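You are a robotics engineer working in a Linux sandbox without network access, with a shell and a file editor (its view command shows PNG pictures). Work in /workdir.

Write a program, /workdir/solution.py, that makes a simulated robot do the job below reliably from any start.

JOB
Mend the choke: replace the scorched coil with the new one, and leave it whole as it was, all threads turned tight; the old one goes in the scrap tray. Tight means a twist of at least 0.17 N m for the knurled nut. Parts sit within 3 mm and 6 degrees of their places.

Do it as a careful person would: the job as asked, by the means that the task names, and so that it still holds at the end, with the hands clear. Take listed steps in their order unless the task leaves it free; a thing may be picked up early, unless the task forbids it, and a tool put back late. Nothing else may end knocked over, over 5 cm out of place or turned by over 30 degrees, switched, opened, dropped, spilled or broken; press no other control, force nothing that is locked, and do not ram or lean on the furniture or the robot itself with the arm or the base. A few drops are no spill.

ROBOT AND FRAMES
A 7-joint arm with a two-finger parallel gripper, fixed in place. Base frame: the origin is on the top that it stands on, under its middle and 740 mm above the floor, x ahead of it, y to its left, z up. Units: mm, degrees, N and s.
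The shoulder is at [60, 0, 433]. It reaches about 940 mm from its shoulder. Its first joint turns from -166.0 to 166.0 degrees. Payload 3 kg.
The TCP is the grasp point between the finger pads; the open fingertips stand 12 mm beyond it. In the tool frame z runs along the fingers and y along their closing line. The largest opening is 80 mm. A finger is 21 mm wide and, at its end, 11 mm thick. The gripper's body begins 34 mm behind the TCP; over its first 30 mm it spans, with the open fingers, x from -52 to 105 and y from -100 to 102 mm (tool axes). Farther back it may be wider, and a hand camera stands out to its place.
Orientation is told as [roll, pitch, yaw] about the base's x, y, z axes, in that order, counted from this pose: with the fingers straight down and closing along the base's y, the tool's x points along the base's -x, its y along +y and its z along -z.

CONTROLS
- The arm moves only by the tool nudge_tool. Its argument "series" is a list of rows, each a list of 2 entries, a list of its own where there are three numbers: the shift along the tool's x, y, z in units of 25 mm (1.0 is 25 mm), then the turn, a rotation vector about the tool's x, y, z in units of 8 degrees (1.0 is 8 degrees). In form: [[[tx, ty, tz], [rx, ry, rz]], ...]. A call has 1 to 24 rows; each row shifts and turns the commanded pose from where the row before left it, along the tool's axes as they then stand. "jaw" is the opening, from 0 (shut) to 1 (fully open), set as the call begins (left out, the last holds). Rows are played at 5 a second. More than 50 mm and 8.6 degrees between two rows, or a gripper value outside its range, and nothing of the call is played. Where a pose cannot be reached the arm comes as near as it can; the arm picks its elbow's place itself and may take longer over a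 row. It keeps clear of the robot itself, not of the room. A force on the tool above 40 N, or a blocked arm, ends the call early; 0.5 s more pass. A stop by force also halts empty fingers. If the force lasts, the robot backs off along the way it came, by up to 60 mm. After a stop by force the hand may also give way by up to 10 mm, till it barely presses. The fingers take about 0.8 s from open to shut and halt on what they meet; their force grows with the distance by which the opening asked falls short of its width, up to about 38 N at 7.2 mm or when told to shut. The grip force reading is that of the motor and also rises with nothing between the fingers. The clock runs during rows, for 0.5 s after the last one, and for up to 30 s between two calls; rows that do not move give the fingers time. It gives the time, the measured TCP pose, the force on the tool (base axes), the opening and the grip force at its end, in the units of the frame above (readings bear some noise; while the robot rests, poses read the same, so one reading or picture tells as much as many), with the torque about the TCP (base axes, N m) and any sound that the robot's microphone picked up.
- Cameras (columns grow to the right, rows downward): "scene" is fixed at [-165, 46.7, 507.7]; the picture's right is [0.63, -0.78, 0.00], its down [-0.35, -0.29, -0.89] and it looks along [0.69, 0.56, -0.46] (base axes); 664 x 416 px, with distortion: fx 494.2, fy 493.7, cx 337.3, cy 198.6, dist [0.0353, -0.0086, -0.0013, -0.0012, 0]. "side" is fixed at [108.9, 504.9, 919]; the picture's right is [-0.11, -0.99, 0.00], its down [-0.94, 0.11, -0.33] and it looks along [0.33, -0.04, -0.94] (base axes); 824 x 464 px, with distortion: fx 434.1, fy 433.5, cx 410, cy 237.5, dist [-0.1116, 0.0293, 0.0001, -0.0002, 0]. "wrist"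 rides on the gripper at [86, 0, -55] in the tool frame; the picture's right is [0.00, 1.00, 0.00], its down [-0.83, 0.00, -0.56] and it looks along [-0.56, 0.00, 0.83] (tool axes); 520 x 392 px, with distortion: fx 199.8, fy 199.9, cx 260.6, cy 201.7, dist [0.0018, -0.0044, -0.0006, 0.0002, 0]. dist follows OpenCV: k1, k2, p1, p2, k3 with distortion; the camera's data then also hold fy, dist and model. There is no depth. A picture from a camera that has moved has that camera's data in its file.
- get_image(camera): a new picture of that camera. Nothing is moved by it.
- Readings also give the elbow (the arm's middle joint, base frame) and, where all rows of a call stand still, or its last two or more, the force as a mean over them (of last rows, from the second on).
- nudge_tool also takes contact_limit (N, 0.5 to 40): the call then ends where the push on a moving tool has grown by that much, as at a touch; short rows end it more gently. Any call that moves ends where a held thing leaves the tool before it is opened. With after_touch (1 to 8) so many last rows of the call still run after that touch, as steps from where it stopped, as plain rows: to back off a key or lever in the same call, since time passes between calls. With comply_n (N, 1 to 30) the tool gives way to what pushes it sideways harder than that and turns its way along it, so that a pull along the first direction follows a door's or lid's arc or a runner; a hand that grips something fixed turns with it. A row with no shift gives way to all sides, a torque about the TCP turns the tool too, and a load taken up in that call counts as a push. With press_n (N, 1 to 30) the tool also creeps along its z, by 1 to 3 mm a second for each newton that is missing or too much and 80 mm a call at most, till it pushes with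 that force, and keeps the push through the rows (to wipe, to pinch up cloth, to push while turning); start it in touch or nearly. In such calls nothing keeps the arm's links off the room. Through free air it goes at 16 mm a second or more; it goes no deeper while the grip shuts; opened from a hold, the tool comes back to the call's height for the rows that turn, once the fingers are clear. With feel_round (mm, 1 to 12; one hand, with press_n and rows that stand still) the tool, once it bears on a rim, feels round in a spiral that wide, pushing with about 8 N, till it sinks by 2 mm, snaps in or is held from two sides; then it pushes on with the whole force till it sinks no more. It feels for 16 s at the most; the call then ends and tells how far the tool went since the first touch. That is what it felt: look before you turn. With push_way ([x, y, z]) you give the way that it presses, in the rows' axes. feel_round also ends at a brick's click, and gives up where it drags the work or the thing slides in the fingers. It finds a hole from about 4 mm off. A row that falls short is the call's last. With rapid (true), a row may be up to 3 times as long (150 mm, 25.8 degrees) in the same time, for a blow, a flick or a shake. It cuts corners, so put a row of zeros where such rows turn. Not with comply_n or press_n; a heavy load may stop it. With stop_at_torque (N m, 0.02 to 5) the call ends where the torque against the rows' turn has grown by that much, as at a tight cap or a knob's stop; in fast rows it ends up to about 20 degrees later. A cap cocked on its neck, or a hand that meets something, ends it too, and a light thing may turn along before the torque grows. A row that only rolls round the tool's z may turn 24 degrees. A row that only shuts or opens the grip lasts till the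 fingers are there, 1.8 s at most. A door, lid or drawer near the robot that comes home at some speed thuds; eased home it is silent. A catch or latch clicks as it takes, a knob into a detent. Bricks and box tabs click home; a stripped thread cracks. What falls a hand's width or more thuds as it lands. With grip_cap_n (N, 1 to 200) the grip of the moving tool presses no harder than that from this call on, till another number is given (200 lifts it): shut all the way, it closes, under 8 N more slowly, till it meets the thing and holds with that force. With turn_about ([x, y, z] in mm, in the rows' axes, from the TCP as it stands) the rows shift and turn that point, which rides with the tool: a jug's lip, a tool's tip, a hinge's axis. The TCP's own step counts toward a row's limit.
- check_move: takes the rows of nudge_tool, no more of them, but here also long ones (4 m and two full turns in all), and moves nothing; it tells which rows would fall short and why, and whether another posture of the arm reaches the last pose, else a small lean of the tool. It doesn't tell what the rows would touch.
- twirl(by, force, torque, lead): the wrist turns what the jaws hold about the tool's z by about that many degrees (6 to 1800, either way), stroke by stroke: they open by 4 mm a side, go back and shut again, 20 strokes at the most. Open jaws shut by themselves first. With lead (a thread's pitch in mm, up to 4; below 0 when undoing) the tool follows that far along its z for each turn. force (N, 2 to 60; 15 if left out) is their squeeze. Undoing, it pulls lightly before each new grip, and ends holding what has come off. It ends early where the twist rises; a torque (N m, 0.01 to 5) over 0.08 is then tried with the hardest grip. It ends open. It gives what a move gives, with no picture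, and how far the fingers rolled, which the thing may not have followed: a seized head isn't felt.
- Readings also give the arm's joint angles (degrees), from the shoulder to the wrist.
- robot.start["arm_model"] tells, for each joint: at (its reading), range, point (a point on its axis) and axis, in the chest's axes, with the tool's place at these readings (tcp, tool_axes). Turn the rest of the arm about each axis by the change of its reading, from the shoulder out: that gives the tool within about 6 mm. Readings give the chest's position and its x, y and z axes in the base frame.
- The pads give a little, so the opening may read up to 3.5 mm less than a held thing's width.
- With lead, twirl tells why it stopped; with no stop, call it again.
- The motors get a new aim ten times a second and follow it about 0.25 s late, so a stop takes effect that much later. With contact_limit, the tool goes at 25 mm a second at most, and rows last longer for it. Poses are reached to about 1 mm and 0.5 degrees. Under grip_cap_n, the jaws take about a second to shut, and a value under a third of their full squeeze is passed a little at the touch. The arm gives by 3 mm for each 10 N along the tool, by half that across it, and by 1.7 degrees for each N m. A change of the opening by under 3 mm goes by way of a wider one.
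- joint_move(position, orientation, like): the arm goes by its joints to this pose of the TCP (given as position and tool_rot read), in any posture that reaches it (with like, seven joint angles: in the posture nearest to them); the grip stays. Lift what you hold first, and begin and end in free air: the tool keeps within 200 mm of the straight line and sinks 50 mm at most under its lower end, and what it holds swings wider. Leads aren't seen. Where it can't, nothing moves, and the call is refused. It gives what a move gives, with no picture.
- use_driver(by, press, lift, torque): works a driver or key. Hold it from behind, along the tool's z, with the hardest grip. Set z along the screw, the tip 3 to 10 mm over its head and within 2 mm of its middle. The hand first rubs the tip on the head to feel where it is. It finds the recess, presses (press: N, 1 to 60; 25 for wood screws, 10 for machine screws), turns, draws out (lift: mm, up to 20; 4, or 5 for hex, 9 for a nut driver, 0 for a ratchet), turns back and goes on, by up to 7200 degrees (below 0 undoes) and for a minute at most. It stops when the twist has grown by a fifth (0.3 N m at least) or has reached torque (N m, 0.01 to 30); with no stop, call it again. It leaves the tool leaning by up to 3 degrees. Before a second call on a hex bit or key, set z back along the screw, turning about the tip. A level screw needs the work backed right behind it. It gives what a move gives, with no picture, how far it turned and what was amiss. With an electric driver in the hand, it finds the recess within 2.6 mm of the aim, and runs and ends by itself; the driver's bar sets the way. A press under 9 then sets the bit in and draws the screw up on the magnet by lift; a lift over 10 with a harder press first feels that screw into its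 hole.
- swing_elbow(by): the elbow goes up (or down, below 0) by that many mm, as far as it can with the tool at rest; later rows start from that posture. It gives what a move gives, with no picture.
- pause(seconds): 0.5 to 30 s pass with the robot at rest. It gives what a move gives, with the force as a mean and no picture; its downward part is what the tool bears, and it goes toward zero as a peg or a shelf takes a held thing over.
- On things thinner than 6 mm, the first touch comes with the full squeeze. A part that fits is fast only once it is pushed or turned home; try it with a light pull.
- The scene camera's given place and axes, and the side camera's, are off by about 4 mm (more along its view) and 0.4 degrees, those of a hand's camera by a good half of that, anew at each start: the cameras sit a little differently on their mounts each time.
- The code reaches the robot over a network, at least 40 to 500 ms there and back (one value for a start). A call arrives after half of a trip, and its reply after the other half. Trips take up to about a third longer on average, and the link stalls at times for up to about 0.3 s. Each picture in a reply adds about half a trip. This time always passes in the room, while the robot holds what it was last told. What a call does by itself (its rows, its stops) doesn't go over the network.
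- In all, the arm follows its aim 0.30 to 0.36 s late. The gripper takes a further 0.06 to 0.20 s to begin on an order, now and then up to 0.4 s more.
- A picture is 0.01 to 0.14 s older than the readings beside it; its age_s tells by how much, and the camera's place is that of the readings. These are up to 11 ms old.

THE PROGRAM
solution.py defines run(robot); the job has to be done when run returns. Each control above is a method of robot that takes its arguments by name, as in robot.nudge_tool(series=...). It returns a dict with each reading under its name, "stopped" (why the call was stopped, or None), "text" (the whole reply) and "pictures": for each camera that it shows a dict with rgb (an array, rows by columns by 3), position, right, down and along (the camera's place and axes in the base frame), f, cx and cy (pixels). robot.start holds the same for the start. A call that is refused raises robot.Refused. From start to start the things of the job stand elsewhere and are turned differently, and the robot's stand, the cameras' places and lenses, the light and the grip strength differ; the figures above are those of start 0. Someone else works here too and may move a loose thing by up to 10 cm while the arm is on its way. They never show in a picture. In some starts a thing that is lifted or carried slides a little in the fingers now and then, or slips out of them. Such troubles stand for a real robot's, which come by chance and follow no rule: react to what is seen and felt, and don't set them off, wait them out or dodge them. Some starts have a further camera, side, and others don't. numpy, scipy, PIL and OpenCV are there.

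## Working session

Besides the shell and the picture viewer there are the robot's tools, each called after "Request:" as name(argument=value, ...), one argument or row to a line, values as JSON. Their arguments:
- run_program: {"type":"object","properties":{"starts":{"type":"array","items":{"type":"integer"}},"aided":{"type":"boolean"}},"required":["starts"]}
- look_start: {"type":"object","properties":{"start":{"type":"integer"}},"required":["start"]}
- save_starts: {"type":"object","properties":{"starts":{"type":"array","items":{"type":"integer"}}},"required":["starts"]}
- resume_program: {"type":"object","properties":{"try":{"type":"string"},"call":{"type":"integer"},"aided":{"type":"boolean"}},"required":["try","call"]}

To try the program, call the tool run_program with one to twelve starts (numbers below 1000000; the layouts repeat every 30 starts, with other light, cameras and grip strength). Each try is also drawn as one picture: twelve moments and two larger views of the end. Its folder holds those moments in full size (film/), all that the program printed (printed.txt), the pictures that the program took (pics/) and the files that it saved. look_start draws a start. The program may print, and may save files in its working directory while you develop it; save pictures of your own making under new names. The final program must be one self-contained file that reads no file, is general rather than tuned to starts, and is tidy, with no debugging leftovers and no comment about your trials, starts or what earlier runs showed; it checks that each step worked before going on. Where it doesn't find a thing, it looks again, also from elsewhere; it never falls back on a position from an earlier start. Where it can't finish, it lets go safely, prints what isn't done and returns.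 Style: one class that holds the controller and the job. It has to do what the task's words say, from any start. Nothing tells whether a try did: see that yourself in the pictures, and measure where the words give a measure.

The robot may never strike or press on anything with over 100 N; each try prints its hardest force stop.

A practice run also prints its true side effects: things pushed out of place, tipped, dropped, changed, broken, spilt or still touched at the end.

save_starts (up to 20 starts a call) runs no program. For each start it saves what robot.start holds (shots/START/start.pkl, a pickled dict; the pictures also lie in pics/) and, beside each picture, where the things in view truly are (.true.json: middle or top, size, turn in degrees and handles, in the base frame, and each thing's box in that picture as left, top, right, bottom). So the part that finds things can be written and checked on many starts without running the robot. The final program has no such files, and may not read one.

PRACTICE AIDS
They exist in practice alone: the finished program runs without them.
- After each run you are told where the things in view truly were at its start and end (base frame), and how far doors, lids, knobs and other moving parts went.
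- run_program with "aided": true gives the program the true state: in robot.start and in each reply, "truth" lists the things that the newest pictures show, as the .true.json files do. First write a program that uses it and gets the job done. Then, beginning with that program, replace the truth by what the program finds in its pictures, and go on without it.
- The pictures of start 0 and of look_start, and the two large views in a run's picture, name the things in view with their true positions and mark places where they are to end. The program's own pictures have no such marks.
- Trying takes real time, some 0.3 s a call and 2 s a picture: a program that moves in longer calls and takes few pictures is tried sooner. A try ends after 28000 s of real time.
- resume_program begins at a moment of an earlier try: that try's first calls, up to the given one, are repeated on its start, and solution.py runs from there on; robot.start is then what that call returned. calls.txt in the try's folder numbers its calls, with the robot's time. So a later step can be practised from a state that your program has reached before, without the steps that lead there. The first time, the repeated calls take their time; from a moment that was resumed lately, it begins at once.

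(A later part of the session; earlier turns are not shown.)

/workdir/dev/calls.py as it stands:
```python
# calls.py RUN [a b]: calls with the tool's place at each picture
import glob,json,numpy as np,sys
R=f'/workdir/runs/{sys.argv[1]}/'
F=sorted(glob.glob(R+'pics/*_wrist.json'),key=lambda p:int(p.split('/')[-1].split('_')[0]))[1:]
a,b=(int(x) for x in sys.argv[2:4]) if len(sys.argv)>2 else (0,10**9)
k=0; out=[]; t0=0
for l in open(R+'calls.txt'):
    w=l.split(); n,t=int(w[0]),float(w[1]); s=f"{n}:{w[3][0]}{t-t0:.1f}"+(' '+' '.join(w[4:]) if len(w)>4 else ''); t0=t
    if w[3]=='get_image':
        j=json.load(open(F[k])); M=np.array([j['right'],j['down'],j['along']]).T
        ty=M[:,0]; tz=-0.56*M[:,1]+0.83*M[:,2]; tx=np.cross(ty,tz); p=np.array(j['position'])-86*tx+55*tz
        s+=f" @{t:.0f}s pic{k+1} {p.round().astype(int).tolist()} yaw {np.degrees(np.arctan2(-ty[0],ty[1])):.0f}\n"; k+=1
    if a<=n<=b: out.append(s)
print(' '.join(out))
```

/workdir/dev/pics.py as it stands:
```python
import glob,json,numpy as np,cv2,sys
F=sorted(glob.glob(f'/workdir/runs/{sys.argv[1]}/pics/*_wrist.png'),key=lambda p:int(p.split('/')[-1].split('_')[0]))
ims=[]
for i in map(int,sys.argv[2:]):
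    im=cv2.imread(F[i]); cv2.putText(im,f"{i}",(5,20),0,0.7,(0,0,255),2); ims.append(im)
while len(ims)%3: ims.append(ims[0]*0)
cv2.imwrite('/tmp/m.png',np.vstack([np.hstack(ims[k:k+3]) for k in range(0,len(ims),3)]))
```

View /tmp/m.png

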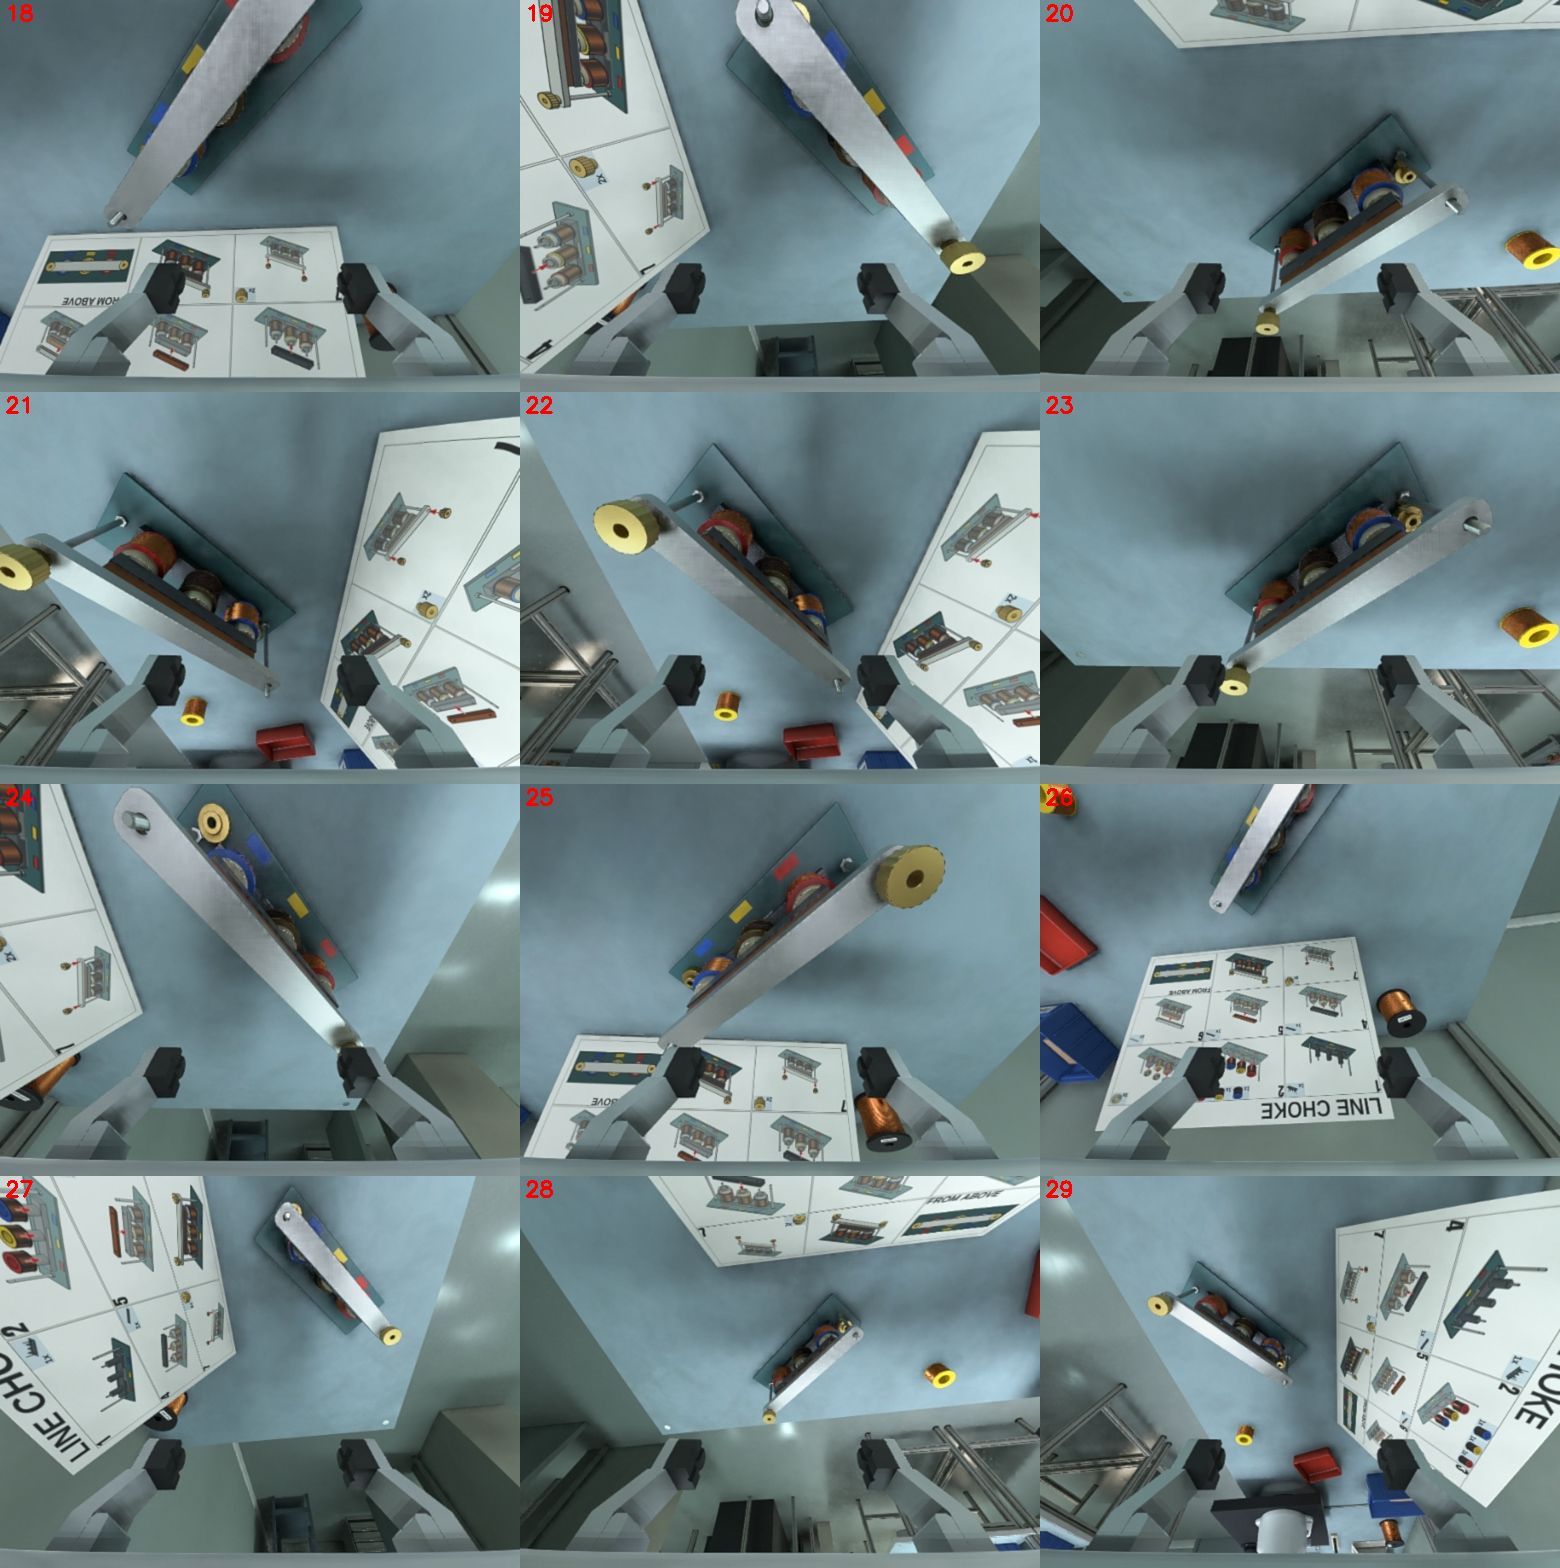

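```bash
cd /workdir && grep -n -i "stop\|force" runs/052_start104/calls.txt | head; grep -n -i "stop\|force" runs/052_start117/calls.txt | head; python3 dev/calls.py 052_start117 | sed -e 's/[0-9]*:n[0-9.]* //g' | awk '{printf "%s | ", $0} NR%4==0{print ""}' | cut -c1-260 | head -60
```

```text
2:j2.3 4:g0.4 @5s pic1 [276, 349, 392] yaw -32 |  7:g0.3 @8s pic2 [276, 349, 390] yaw 58 |  10:g0.3 @12s pic3 [274, 350, 390] yaw 148 |  13:g0.3 @15s pic4 [276, 350, 389] yaw -122 | 
 15:g0.3 @32s pic5 [234, 280, 330] yaw -122 |  18:g0.4 @38s pic6 [234, 280, 177] yaw -175 |  21:g0.3 @41s pic7 [232, 282, 176] yaw 95 |  24:g0.3 @44s pic8 [234, 282, 176] yaw 5 | 
 26:g0.4 @50s pic9 [232, 281, 162] yaw 5 |  35:g0.3 @67s pic10 [240, 312, 331] yaw 5 |  37:g0.4 @71s pic11 [238, 311, 176] yaw 5 |  40:g0.4 @75s pic12 [238, 312, 177] yaw 94 | 
 43:g0.3 @78s pic13 [238, 313, 176] yaw -176 |  46:g0.3 @88s pic14 [136, 305, 161] yaw -22 |  74:g0.3 @180s pic15 [336, 316, 161] yaw -49 |  101:g0.3 @269s pic16 [225, 312, 165] yaw 5 | 
 113:g0.3 @294s pic17 [239, 313, 160] yaw -175 |  124:g0.3 @318s pic18 [236, 313, 160] yaw -176 |  136:g0.4 @343s pic19 [242, 312, 158] yaw -140 |  147:g0.3 @368s pic20 [238, 314, 164] yaw -141 | 
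 153:g0.3 @385s pic21 [422, 589, 117] yaw -140 |  158:g0.4 @394s pic22 [430, 589, 111] yaw -141 |  161:g0.3 @399s pic23 [237, 311, 328] yaw -141 |  163:g0.3 @402s pic24 [237, 311, 176] yaw -176 | 
 166:g0.4 @406s pic25 [238, 312, 176] yaw 94 |  169:g0.4 @409s pic26 [237, 312, 176] yaw 5 |  172:g0.4 @414s pic27 [455, 444, 119] yaw 0 |  183:g0.4 @440s pic28 [239, 314, 163] yaw -30 | 
 187:g0.4 @448s pic29 [351, 497, 99] yaw -140 |  199:g0.3 @473s pic30 [238, 314, 160] yaw -140 |  203:g0.3 @478s pic31 [279, 460, 100] yaw 155 |  241:g0.3 @552s pic32 [236, 313, 331] yaw 155 | 
 243:g0.3 @555s pic33 [235, 315, 177] yaw -175 |  246:g0.3 @558s pic34 [237, 315, 176] yaw 95 |  249:g0.3 @562s pic35 [237, 314, 176] yaw 5 |  254:g0.3 @570s pic36 [275, 461, 102] yaw 155 | 
 266:g0.3 @595s pic37 [238, 312, 163] yaw -176 |  269:g0.4 @599s pic38 [437, 360, 99] yaw -145 |  277:g0.4 @618s pic39 [314, 334, 165] yaw -122 |  280:g0.4 @622s pic40 [315, 336, 166] yaw 148 | 
 283:g0.3 @625s pic41 [316, 336, 166] yaw 58 |  286:g0.4 @629s pic42 [316, 335, 167] yaw -32 |  288:g0.4 @653s pic43 [415, 354, 166] yaw -40 |  291:g0.3 @656s pic44 [415, 356, 165] yaw 50 | 
 294:g0.3 @660s pic45 [415, 357, 165] yaw 140 |  297:g0.3 @663s pic46 [414, 355, 166] yaw -130 |  313:g0.4 @713s pic47 [269, 459, 166] yaw -110 |  316:g0.3 @717s pic48 [270, 460, 166] yaw 161 | 
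 319:g0.3 @720s pic49 [270, 462, 166] yaw 71 |  322:g0.3 @724s pic50 [271, 461, 165] yaw -19 |  339:g0.4 @779s pic51 [265, 465, 166] yaw -109 |  342:g0.4 @782s pic52 [265, 466, 166] yaw 161 | 
 345:g0.3 @785s pic53 [265, 467, 166] yaw 71 |  348:g0.3 @789s pic54 [265, 466, 166] yaw -19 |  365:g0.4 @842s pic55 [269, 460, 165] yaw -109 |  368:g0.4 @845s pic56 [269, 462, 166] yaw 161 | 
 371:g0.3 @849s pic57 [270, 462, 166] yaw 71 |  374:g0.4 @852s pic58 [270, 461, 165] yaw -19 |  392:g0.3 @907s pic59 [290, 410, 165] yaw -114 |  395:g0.4 @910s pic60 [289, 411, 166] yaw 156 | 
 398:g0.3 @914s pic61 [291, 411, 167] yaw 66 |  401:g0.4 @917s pic62 [292, 411, 165] yaw -24 |  415:g0.4 @972s pic63 [289, 410, 166] yaw -114 |  418:g0.3 @975s pic64 [289, 412, 165] yaw 156 | 
 421:g0.4 @979s pic65 [290, 411, 165] yaw 66 |  424:g0.4 @982s pic66 [289, 411, 165] yaw -24 |  441:g0.4 @1046s pic67 [300, 491, 168] yaw -21 |  444:g0.3 @1049s pic68 [300, 492, 168] yaw 69 | 
 447:g0.4 @1052s pic69 [299, 491, 166] yaw 159 |  450:g0.4 @1056s pic70 [300, 490, 167] yaw -111 |  454:g0.4 @1087s pic71 [300, 489, 98] yaw 109 |  462:g0.4 @1105s pic72 [238, 312, 102] yaw -175 | 
 469:g0.3 @1116s pic73 [238, 312, 160] yaw -175 |  473:g0.4 @1122s pic74 [292, 172, 101] yaw 50 |  488:g0.4 @1153s pic75 [224, 312, 159] yaw 5 |  492:g0.4 @1160s pic76 [398, 442, 102] yaw -150 | 
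 522:g0.4 @1251s pic77 [530, 439, 101] yaw -154 |  531:g0.3 @1268s pic78 [350, 325, 166] yaw -127 |  534:g0.4 @1272s pic79 [349, 327, 165] yaw 143 |  537:g0.3 @1275s pic80 [351, 326, 165] yaw 53 | 
 540:g0.3 @1279s pic81 [350, 325, 164] yaw -37 |  553:g0.3 @1318s pic82 [532, 442, 166] yaw -132 |  556:g0.4 @1322s pic83 [531, 442, 166] yaw 138 |  559:g0.4 @1325s pic84 [532, 442, 166] yaw 48 | 
 562:g0.3 @1329s pic85 [532, 442, 166] yaw -42 |  566:g0.4 @1342s pic86 [531, 444, 102] yaw -154 |  597:g0.4 @1432s pic87 [340, 319, 161] yaw -109 |  628:g0.4 @1474s pic88 [134, 303, 163] yaw -82 | 
 662:g0.4 @1521s pic89 [339, 322, 160] yaw -109 |  675:g0.3 @1541s pic90 [135, 303, 160] yaw -82 |  684:g0.3 @1557s pic91 [234, 312, 161] yaw -175 |  693:g0.4 @1574s pic92 [232, 280, 332] yaw -175 | 
 695:g0.3 @1578s pic93 [230, 282, 174] yaw -176 |  698:g0.3 @1582s pic94 [230, 285, 176] yaw 95 |  701:g0.3 @1585s pic95 [231, 284, 176] yaw 5 |  705:n1.3 | 
```

```bash
cd /workdir && python3 dev/calls.py 052_start104 | sed -e 's/[0-9]*:n[0-9.]* //g' | awk '{printf "%s | ", $0} NR%4==0{print ""}' | cut -c1-260 | head -60; cat dev/build.sh; cat dev/spy.py; cat dev/s.sh
```

```text
2:j2.7 4:g0.1 @5s pic1 [343, 297, 390] yaw -43 |  7:g0.1 @7s pic2 [343, 298, 391] yaw 46 |  10:g0.1 @10s pic3 [343, 297, 390] yaw 137 |  13:g0.1 @12s pic4 [342, 298, 391] yaw -134 | 
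 15:g0.1 @29s pic5 [554, 514, 331] yaw -134 |  17:g0.1 @33s pic6 [557, 517, 178] yaw -139 |  20:g0.1 @36s pic7 [556, 516, 175] yaw 131 |  23:g0.1 @38s pic8 [557, 515, 175] yaw 41 | 
 26:g0.1 @41s pic9 [557, 515, 175] yaw -49 |  29:g0.1 @47s pic10 [557, 516, 159] yaw 41 |  38:g0.1 @63s pic11 [550, 444, 332] yaw 41 |  41:g0.1 @68s pic12 [551, 442, 176] yaw -49 | 
 44:g0.1 @70s pic13 [551, 444, 176] yaw 41 |  47:g0.1 @73s pic14 [550, 445, 176] yaw 131 |  50:g0.3 @76s pic15 [549, 445, 175] yaw -139 |  53:g0.1 @86s pic16 [474, 380, 161] yaw -56 | 
 80:g0.1 @171s pic17 [628, 511, 160] yaw -56 |  108:g0.1 @257s pic18 [545, 434, 163] yaw 41 |  118:g0.1 @277s pic19 [551, 446, 157] yaw 41 |  130:g0.1 @303s pic20 [550, 445, 162] yaw 41 | 
 140:g0.1 @323s pic21 [550, 445, 161] yaw 6 |  150:g0.1 @343s pic22 [553, 444, 162] yaw 6 |  155:g0.1 @357s pic23 [342, 289, 121] yaw 6 |  160:g0.1 @365s pic24 [342, 287, 112] yaw 6 | 
 163:g0.1 @369s pic25 [550, 448, 331] yaw 6 |  166:g0.1 @372s pic26 [548, 442, 176] yaw -49 |  169:g0.1 @375s pic27 [551, 445, 175] yaw 41 |  172:g0.1 @378s pic28 [551, 444, 176] yaw 131 | 
 175:g0.1 @380s pic29 [550, 443, 176] yaw -139 |  179:g0.1 @387s pic30 [395, 403, 122] yaw -45 |  189:g0.1 @408s pic31 [554, 442, 162] yaw 6 |  192:g0.1 @413s pic32 [530, 579, 101] yaw -29 | 
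 204:g0.1 @435s pic33 [549, 440, 162] yaw 6 |  207:g0.1 @438s pic34 [430, 540, 99] yaw 41 |  218:g0.1 @458s pic35 [556, 446, 162] yaw 41 |  222:g0.1 @464s pic36 [448, 211, 99] yaw 41 | 
 231:g0.1 @487s pic37 [552, 444, 103] yaw 41 |  235:g0.1 @492s pic38 [550, 443, 103] yaw 41 |  242:g0.1 @502s pic39 [550, 448, 161] yaw 42 |  245:g0.1 @506s pic40 [274, 395, 99] yaw 41 | 
 251:g0.1 @516s pic41 [282, 400, 164] yaw -24 |  254:g0.1 @519s pic42 [281, 400, 166] yaw 66 |  257:g0.1 @521s pic43 [280, 399, 166] yaw 156 |  260:g0.1 @524s pic44 [280, 399, 166] yaw -114 | 
 262:g0.1 @555s pic45 [345, 446, 167] yaw -118 |  265:g0.1 @558s pic46 [345, 445, 165] yaw 152 |  268:g0.1 @560s pic47 [346, 445, 165] yaw 62 |  271:g0.1 @563s pic48 [347, 444, 166] yaw -28 | 
 275:g0.1 @582s pic49 [337, 435, 99] yaw 41 |  285:g0.1 @602s pic50 [542, 436, 159] yaw 41 |  289:g0.2 @609s pic51 [351, 140, 100] yaw -146 |  320:g0.1 @692s pic52 [227, 260, 102] yaw -146 | 
 353:g0.1 @786s pic53 [627, 510, 162] yaw -116 |  384:g0.1 @822s pic54 [475, 375, 161] yaw -116 |  421:g0.1 @863s pic55 [628, 512, 163] yaw -116 |  434:g0.1 @879s pic56 [476, 374, 161] yaw -116 | 
 444:g0.1 @892s pic57 [551, 443, 161] yaw -139 |  453:g0.1 @908s pic58 [553, 506, 331] yaw -139 |  455:g0.1 @912s pic59 [556, 508, 177] yaw -139 |  458:g0.1 @914s pic60 [557, 510, 177] yaw 131 | 
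 461:g0.1 @917s pic61 [557, 508, 176] yaw 41 |  464:g0.2 @920s pic62 [557, 507, 177] yaw -49 |  467:g0.1 @924s pic63 [557, 510, 162] yaw 41 |  476:g0.2 @937s pic64 [558, 506, 330] yaw 41 | 
 479:g0.1 @942s pic65 [557, 503, 175] yaw -49 |  482:g0.2 @944s pic66 [557, 508, 176] yaw 41 |  485:g0.1 @947s pic67 [556, 508, 175] yaw 131 |  488:g0.1 @950s pic68 [555, 508, 175] yaw -139 | 
 490:g0.1 @952s pic69 [556, 509, 160] yaw -139 |  499:g0.1 @966s pic70 [554, 513, 330] yaw -139 |  501:g0.1 @970s pic71 [556, 508, 173] yaw -139 |  504:g0.1 @972s pic72 [556, 512, 174] yaw 132 | 
 507:g0.1 @975s pic73 [556, 513, 176] yaw 42 |  510:g0.1 @977s pic74 [556, 511, 175] yaw -48 |  514:n1.0 | 
#!/bin/sh
# build.sh [final | slip DROPS SALT]
cd /workdir/dev
cat p1_geom.py p2_parts.py p3_map.py p4_job.py > ../solution.py
[ "$1" = final ] || cat spy.py >> ../solution.py
[ "$1" = slip ] && { cat exp_slip.py; echo "DROPS=$2; SALT=$3"; } >> ../solution.py
python3 -c "import ast;ast.parse(open('../solution.py').read())"


# ======== DEV ONLY ========
import resource; _mem=[0]
import pickle, time, traceback, functools
np.set_printoptions(suppress=True,precision=1,linewidth=250)
_f=None; _log=[]; _depth=[0]; _job=[None]; _truth={}
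def say(*a): print(' '*_depth[0]+' '.join(map(str,a)),file=_f,flush=True)
class Spy:
    def __init__(s,r): s._r=r; s.start=r.start; s.Refused=r.Refused; s.n=0; s.last=r.start
    def __getattr__(s,name):
        def call(**k):
            s.n+=1; r=getattr(s._r,name)(**k)
            for t in r.get('truth',[]):
                if 'centre' in t: _truth.setdefault(s.n,[]).append(t)
            if name=='get_image':
                j=_job[0]
                _log.append({'n':s.n,**{k:v for k,v in s.last.items() if k not in('pictures','truth','text')},'truth':r.get('truth',[]),'mount':j.mount.copy(),'choke':j.choke,'held':j.held and j.held.name,'in_hand':j.in_hand,'parts':[(p.name,p.place,p.pose,p.off) for p in j.parts]})
                say('#%d look'%s.n); return r
            s.last=r; s.note=(name,k); return r
        return call
def _d(x):
    if isinstance(x,Record): return getattr(x,'name','view')
    if isinstance(x,np.ndarray) and x.shape==(4,4): return f'<{spot(x)} {heading(x):.1f}>'
    if isinstance(x,float): return f'{x:.2f}'
    if isinstance(x,(list,tuple)): return '['+','.join(_d(y) for y in x[:6])+']'
    return str(x)
def _err(name,pose):
    if not _truth: return ''
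    T=[t for n in range(_job[0].robot.n-6*(name!='choke core'),_job[0].robot.n+1)[::-1] for t in _truth.get(n,[]) if t['name']==name]
    if not T: return 'unseen'
    t=min(T,key=lambda t:np.linalg.norm(np.array(t['centre'])-spot(pose)))
    c=apply(pose,[0,0,t['size'][2]/2])
    return f"ERR {c-t['centre']} yaw {wrap(heading(pose)-t['yaw'],180):.1f} tilt {t['tilt']}"
def _trace(name):
    f=getattr(ChokeRepair,name)
    def g(self,*a,**k):
        say('>',name,*map(_d,a)); _depth[0]+=1
        try: r=f(self,*a,**k)
        except Exception as e:
            if not hasattr(e,'_seen'): e._seen=1; say('!!',type(e).__name__,e)
            raise
        finally:
            _depth[0]-=1; m=resource.getrusage(0).ru_maxrss//1024
            if m>_mem[0]+25: _mem[0]=m; say('MEM',m,name)
        if name=='search_choke': say('  =',r and _d(r.pose),r and _err('choke core',r.pose),_sc)
        elif name=='see': say('  =',r,r and _d(a[0].pose),r and _err(a[0].name,a[0].pose),_sc)
        elif name in('on_seat','is_down'): say('  =',r,_sc)
        elif name=='plan_grasp': say('  =',r and (spot(r.hand),round(yaw_of(r.hand)),lean_of(r.hand),r.kind,round(r.price),round(r.width),round(righting(inverse(r.hand)@r.pose)[1])))
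        elif name=='locate': say('  =',[(round(merit(f),2),spot(f.pose).round().tolist(),round(tilt(f.pose))) for f in r])
        elif name=='hunt': say('  =',a[0].place,apply(inverse(self.choke),spot(a[0].pose)),round(tilt(a[0].pose)),_err(a[0].name,a[0].pose))
        elif name=='plan_drag': say('  =',spot(r.hand),lean_of(r.hand),r.shift,'push' if r.gap else 'top')
        elif name=='plan_parking': say('  =',_d(r))
        elif name=='study_choke': say('  =',_d(self.choke),_err('choke core',self.choke),_sc)
        elif name=='bring_in_reach': np.savez_compressed('map.npz',bench=self.bench,free=self.free)
        elif r is not None and name!='reach_for_seated': say('  =',_d(r))
        _sc.clear()
        return r
    setattr(ChokeRepair,name,g)
_sc=[]; _lf=[0]; _fit=fit; _col=colour_at
def fit(*a,**k):
    r=_lf[0]=_fit(*a,**k); _sc.append((round(r.score,2),r.count)); return r
def colour_at(*a):
    r=_col(*a); _sc.append('/'.join('%d'%x for x in r)); return r
_play=ChokeRepair.play
def _p(self,poses,**k):
    want=poses[-1]
    try: return _play(self,poses,**k)
    finally:
        l=self.reading; T=self.tool()
        std=('clock','position','tool_rot','force','torque','opening','gripper_force','joint angles','elbow','joints allow','chest','mean force')
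        ex=[x for x in l['text'].split('\n') if x and not x.startswith(std)]
        say(f"#{self.robot.n} {l['clock']:.0f}s n{len(poses)}",spot(T),round(self.yaw(),1),'e',spot(T)-spot(want),(T[:3,:3]@turn_between(want[:3,:3],T[:3,:3])),'F',np.array(l.get('mean force',l['force'])),'T%.2f'%l['torque'][2],'op',l['opening'],'j3',round(l['joint angles'][2]),' '.join(f'{a}={_d(b)}' for a,b in k.items()),('STOP '+l['stopped']) if l['stopped'] else '',*ex)
ChokeRepair.play=_p
for _n in 'survey study_choke scorched_leg first_bearing swing bring_in_reach search_choke see on_seat is_down plan_grasp haul drag plan_drag locate hunt plan_parking plan_slide slide take_off scrap put_on tighten unscrew lift_off pick_up set_aside insert turn_nut creep back_off let_go plan_layout'.split():
    if hasattr(ChokeRepair,_n): _trace(_n)
def run(robot):
    global _f
    _f=open('log.txt','w'); t=time.process_time()
    j=_job[0]=ChokeRepair(Spy(robot))
    try: j.run()
    except Exception: say(traceback.format_exc()); print(traceback.format_exc()[-600:])
    finally: pickle.dump(_log,open('log.pkl','wb')); say('cpu',time.process_time()-t)
#!/bin/sh
# summary of runs: s.sh 013
for d in runs/$1_start*; do echo "== $d $(tail -1 $d/log.txt | cut -c1-9) $(grep -c 'press_n' $d/log.txt) feel; $(cat $d/printed.txt | tr '\n' ' ' | cut -c1-200)"; grep -n '!!' $d/log.txt | sed 's/InterruptedError //; s/  */ /g' | cut -c1-130 | head -${2:-8}; done
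```

```bash
cd /workdir && python3 dev/pics.py 052_start117 38 41 45 48 52 56 60 64 69; python3 dev/calls.py 052_start117 269 345
```

```text
269:g0.4 @599s pic38 [437, 360, 99] yaw -145
 270:n5.7 271:n1.7 272:n2.0 273:n2.8 274:n1.8 275:n2.0 276:n3.0 277:g0.4 @618s pic39 [314, 334, 165] yaw -122
 278:n1.9 279:n1.1 280:g0.4 @622s pic40 [315, 336, 166] yaw 148
 281:n1.9 282:n1.2 283:g0.3 @625s pic41 [316, 336, 166] yaw 58
 284:n1.9 285:n1.1 286:g0.4 @629s pic42 [316, 335, 167] yaw -32
 287:n23.8 288:g0.4 @653s pic43 [415, 354, 166] yaw -40
 289:n1.9 290:n1.2 291:g0.3 @656s pic44 [415, 356, 165] yaw 50
 292:n1.9 293:n1.2 294:g0.3 @660s pic45 [415, 357, 165] yaw 140
 295:n1.9 296:n1.2 297:g0.3 @663s pic46 [414, 355, 166] yaw -130
 298:n18.6 299:n1.8 300:n1.3 301:n4.9 302:n1.7 303:n2.0 304:n4.2 305:n1.2 306:n3.0 307:n1.7 308:n1.5 309:n2.4 310:n1.7 311:n2.2 312:n1.7 313:g0.4 @713s pic47 [269, 459, 166] yaw -110
 314:n1.9 315:n1.2 316:g0.3 @717s pic48 [270, 460, 166] yaw 161
 317:n1.9 318:n1.2 319:g0.3 @720s pic49 [270, 462, 166] yaw 71
 320:n1.9 321:n1.2 322:g0.3 @724s pic50 [271, 461, 165] yaw -19
 323:n23.4 324:n1.8 325:n1.3 326:n4.8 327:n1.2 328:n1.8 329:n1.9 330:n3.1 331:n1.1 332:n3.0 333:n1.4 334:n1.5 335:n2.6 336:n1.7 337:n2.2 338:n1.8 339:g0.4 @779s pic51 [265, 465, 166] yaw -109
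 340:n1.9 341:n1.1 342:g0.4 @782s pic52 [265, 466, 166] yaw 161
 343:n1.9 344:n1.1 345:g0.3 @785s pic53 [265, 467, 166] yaw 71
```

View /tmp/m.png

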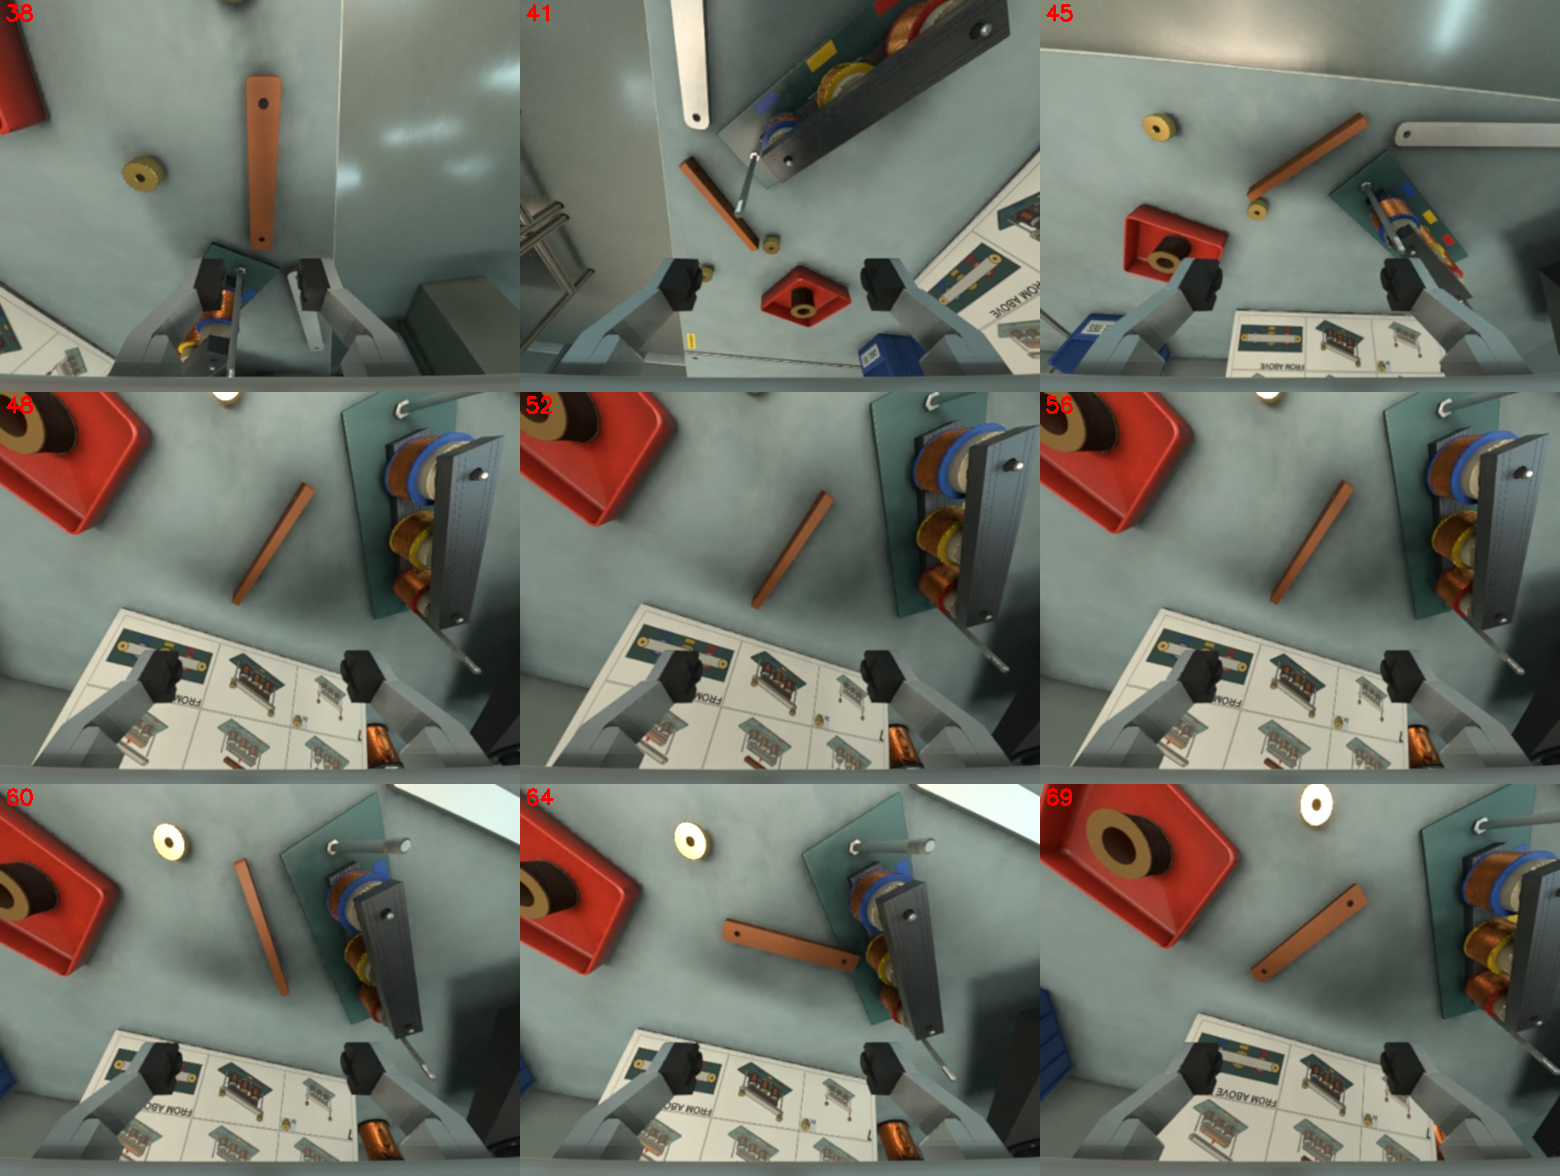

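```bash
cd /workdir && ls -lt dev | head -40; cat dev/mock.py; cat dev/exp_slip.py; cat dev/ed.py; nproc; free -g | head -2
```

```text
total 548
-rw-r--r-- 1 agent agent 95053 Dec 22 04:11 final_052.py
-rw-r--r-- 1 agent agent   722 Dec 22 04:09 exp_elbow.py
-rw-r--r-- 1 agent agent 67216 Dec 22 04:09 p4_job.py
-rw-r--r-- 1 agent agent  4332 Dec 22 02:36 p2_parts.py
drwxr-xr-x 2 agent agent  4096 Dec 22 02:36 old9
-rw-r--r-- 1 agent agent   412 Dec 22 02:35 pics.py
-rw-r--r-- 1 agent agent  1080 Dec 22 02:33 exp_lean.py
-rw-r--r-- 1 agent agent  1328 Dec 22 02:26 replay.py
-rw-r--r-- 1 agent agent   854 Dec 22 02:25 calls.py
-rw-r--r-- 1 agent agent 93374 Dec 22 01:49 final_044.py
-rw-r--r-- 1 agent agent   389 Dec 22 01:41 exp_ghost.py
-rw-r--r-- 1 agent agent   371 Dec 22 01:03 exp_floor.py
drwxr-xr-x 2 agent agent  4096 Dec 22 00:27 old8
-rw-r--r-- 1 agent agent 92741 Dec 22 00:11 final_040.py
-rw-r--r-- 1 agent agent  1972 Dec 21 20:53 mock.py
-rw-r--r-- 1 agent agent  5884 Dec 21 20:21 p3_map.py
-rw-r--r-- 1 agent agent 17621 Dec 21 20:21 p1_geom.py
drwxr-xr-x 2 agent agent  4096 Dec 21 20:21 old7
-rw-r--r-- 1 agent agent   419 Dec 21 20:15 exp_cramp.py
drwxr-xr-x 2 agent agent  4096 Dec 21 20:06 old6
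drwxr-xr-x 2 agent agent  4096 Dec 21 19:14 old5
-rw-r--r-- 1 agent agent  5056 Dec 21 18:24 spy.py
-rw-r--r-- 1 agent agent   953 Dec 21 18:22 exp_flip.py
drwxr-xr-x 2 agent agent  4096 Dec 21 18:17 old4
-rw-r--r-- 1 agent agent  4513 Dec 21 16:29 mc.py
-rw-r--r-- 1 agent agent   589 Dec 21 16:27 lays.py
drwxr-xr-x 2 agent agent  4096 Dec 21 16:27 old3
-rw-r--r-- 1 agent agent  1611 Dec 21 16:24 cases.py
-rwxr-xr-x 1 agent agent   516 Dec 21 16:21 w.sh
drwxr-xr-x 2 agent agent  4096 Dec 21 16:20 old2
drwxr-xr-x 2 agent agent  4096 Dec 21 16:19 old
-rwxr-xr-x 1 agent agent   325 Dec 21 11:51 build.sh
-rw-r--r-- 1 agent agent   906 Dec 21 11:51 exp_slip.py
-rw-r--r-- 1 agent agent  1329 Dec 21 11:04 loc.py
-rw-r--r-- 1 agent agent  2634 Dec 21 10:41 exp_drop.py
-rw-r--r-- 1 agent agent  1937 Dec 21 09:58 exp_hand.py
-rwxr-xr-x 1 agent agent   303 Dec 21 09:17 s.sh
-rw-r--r-- 1 agent agent   531 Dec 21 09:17 ed.py
-rw-r--r-- 1 agent agent  1151 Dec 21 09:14 rl.py
# offline planning tests with a kinematic fake robot
import pickle,time,glob,sys,numpy as np
exec(open('/workdir/dev/p1_geom.py').read()+open('/workdir/dev/p2_parts.py').read()+open('/workdir/dev/p3_map.py').read()+open('/workdir/dev/p4_job.py').read())
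np.set_printoptions(suppress=True,precision=1,linewidth=200)
class Fake:
    Refused=ValueError
    def __init__(s,start): s.start=start; s.rows=0; s.path=[]
    def nudge_tool(s,series,**k):
        for t,r in series:
            assert np.linalg.norm(t)<=2 and np.linalg.norm(r)<=3
            s.T=nudged(s.T,np.r_[np.array(t)*25,np.array(r)*8]); s.rows+=1; s.path.append(spot(s.T))
        return dict(position=spot(s.T),tool_rot=Rotation.from_matrix(s.T[:3,:3]@FINGERS_DOWN).as_euler('xyz',degrees=True),text='',stopped=None,opening=80)|{'joint angles':[0]*7}
def setup(run):
    n=int(run.split('start')[1]); st=pickle.load(open(f'/workdir/shots/{n%30}/start.pkl','rb'))
    j=ChokeRepair(Fake(st)); j.robot.T=j.tool(); m=np.load(f'/workdir/runs/{run}/map.npz'); j.bench,j.free=m['bench'],m['free']
    L=pickle.load(open(f'/workdir/runs/{run}/log.pkl','rb')); e=[e for e in L if e['choke'] is not None and e['parts'][-1][2] is not None and e['parts'][-2][2] is not None][2]
    j.choke=e['choke']; j.new_coil.pose,j.tray.pose=e['parts'][-2][2],e['parts'][-1][2]; j.new_coil.place=j.tray.place='bench'
    return j
def picture(j,extra=()):
    im=np.zeros(j.bench.shape+(3,),np.uint8); im[j.free]=(70,70,70); im[j.bench]+=np.uint8([0,70,0])
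    im[relief_of(j.scene())>0]=(0,0,255)
    for p in j.parts:
        if p.park is not None: im[relief_of(placed(p.solids,p.park))>0]=(0,255,255); im[stamp(apply(p.park,[[-x,0,0] for x in range(60,100,3)]))]=(255,120,0)
    for pts in extra: im[stamp(pts)]=(255,255,255)
    cv2.circle(im,(212,200),156,(255,255,0),1); c=cells(spot(j.choke)*.8)
    return cv2.resize(cv2.copyMakeBorder(im,80,80,80,80,0)[c[1]:c[1]+160,c[0]:c[0]+160][::-1],None,fx=2,fy=2,interpolation=0)

# ---- practice only: let some parts fall on their way, to exercise the recovery
_carry=ChokeRepair.carry; _n=[0]; _R=[None]
def _c(self,goal,floor=30):
    if _R[0] is None:
        _R[0]=np.random.default_rng(int(abs(self.robot.start['position'][0])*10)+SALT); _R.append(set(_R[0].choice(16,DROPS,replace=False).tolist()))
    rng=_R[0]
    if not self.held_as_usual: return _carry(self,goal,floor)
    _n[0]+=1
    if _n[0]-1 not in _R[1]: return _carry(self,goal,floor)
    got=[]; self.sweep=lambda poses,**k: got.extend(poses); _carry(self,goal,floor); del self.sweep
    k=int(rng.integers(1,max(2,len(got)-1))); self.sweep(got[:k])
    say('INDUCED',self.held.name,apply(inverse(self.choke),spot(self.tool()@self.in_hand)))
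    self.play(got[k:k+2] or [self.aim],jaw=(self.held_width+5)/80); self.set_jaw(0); self.check_hold()
    raise Setback('induced drop did not happen')
ChokeRepair.carry=_c
import re
p='/workdir/dev/p4_job.py'; s=open(p).read()
def sub(a,b,n=1):
    global s
    assert s.count(a)>=1,('missing',a)
    assert n!=1 or s.count(a)==1,('many',a)
    s=s.replace(a,b)
def meth(name,new,ind='    '):
    """replace a whole def"""
    global s
    m=re.search(r'^'+ind+r'def '+name+r'\(.*?(?=^'+ind+r'(def |class |# -)|^\S|\Z)',s,re.S|re.M)
    assert m,name
    tail=re.search(r'\n*\Z',m.group(0)).group(0)
    s=s[:m.start()]+(new.strip('\n')+tail if new else '')+s[m.end():]
def save(): open(p,'w').write(s)
2
               total        used        free      shared  buff/cache   available
Mem:               3           0           3           0           0           3
```

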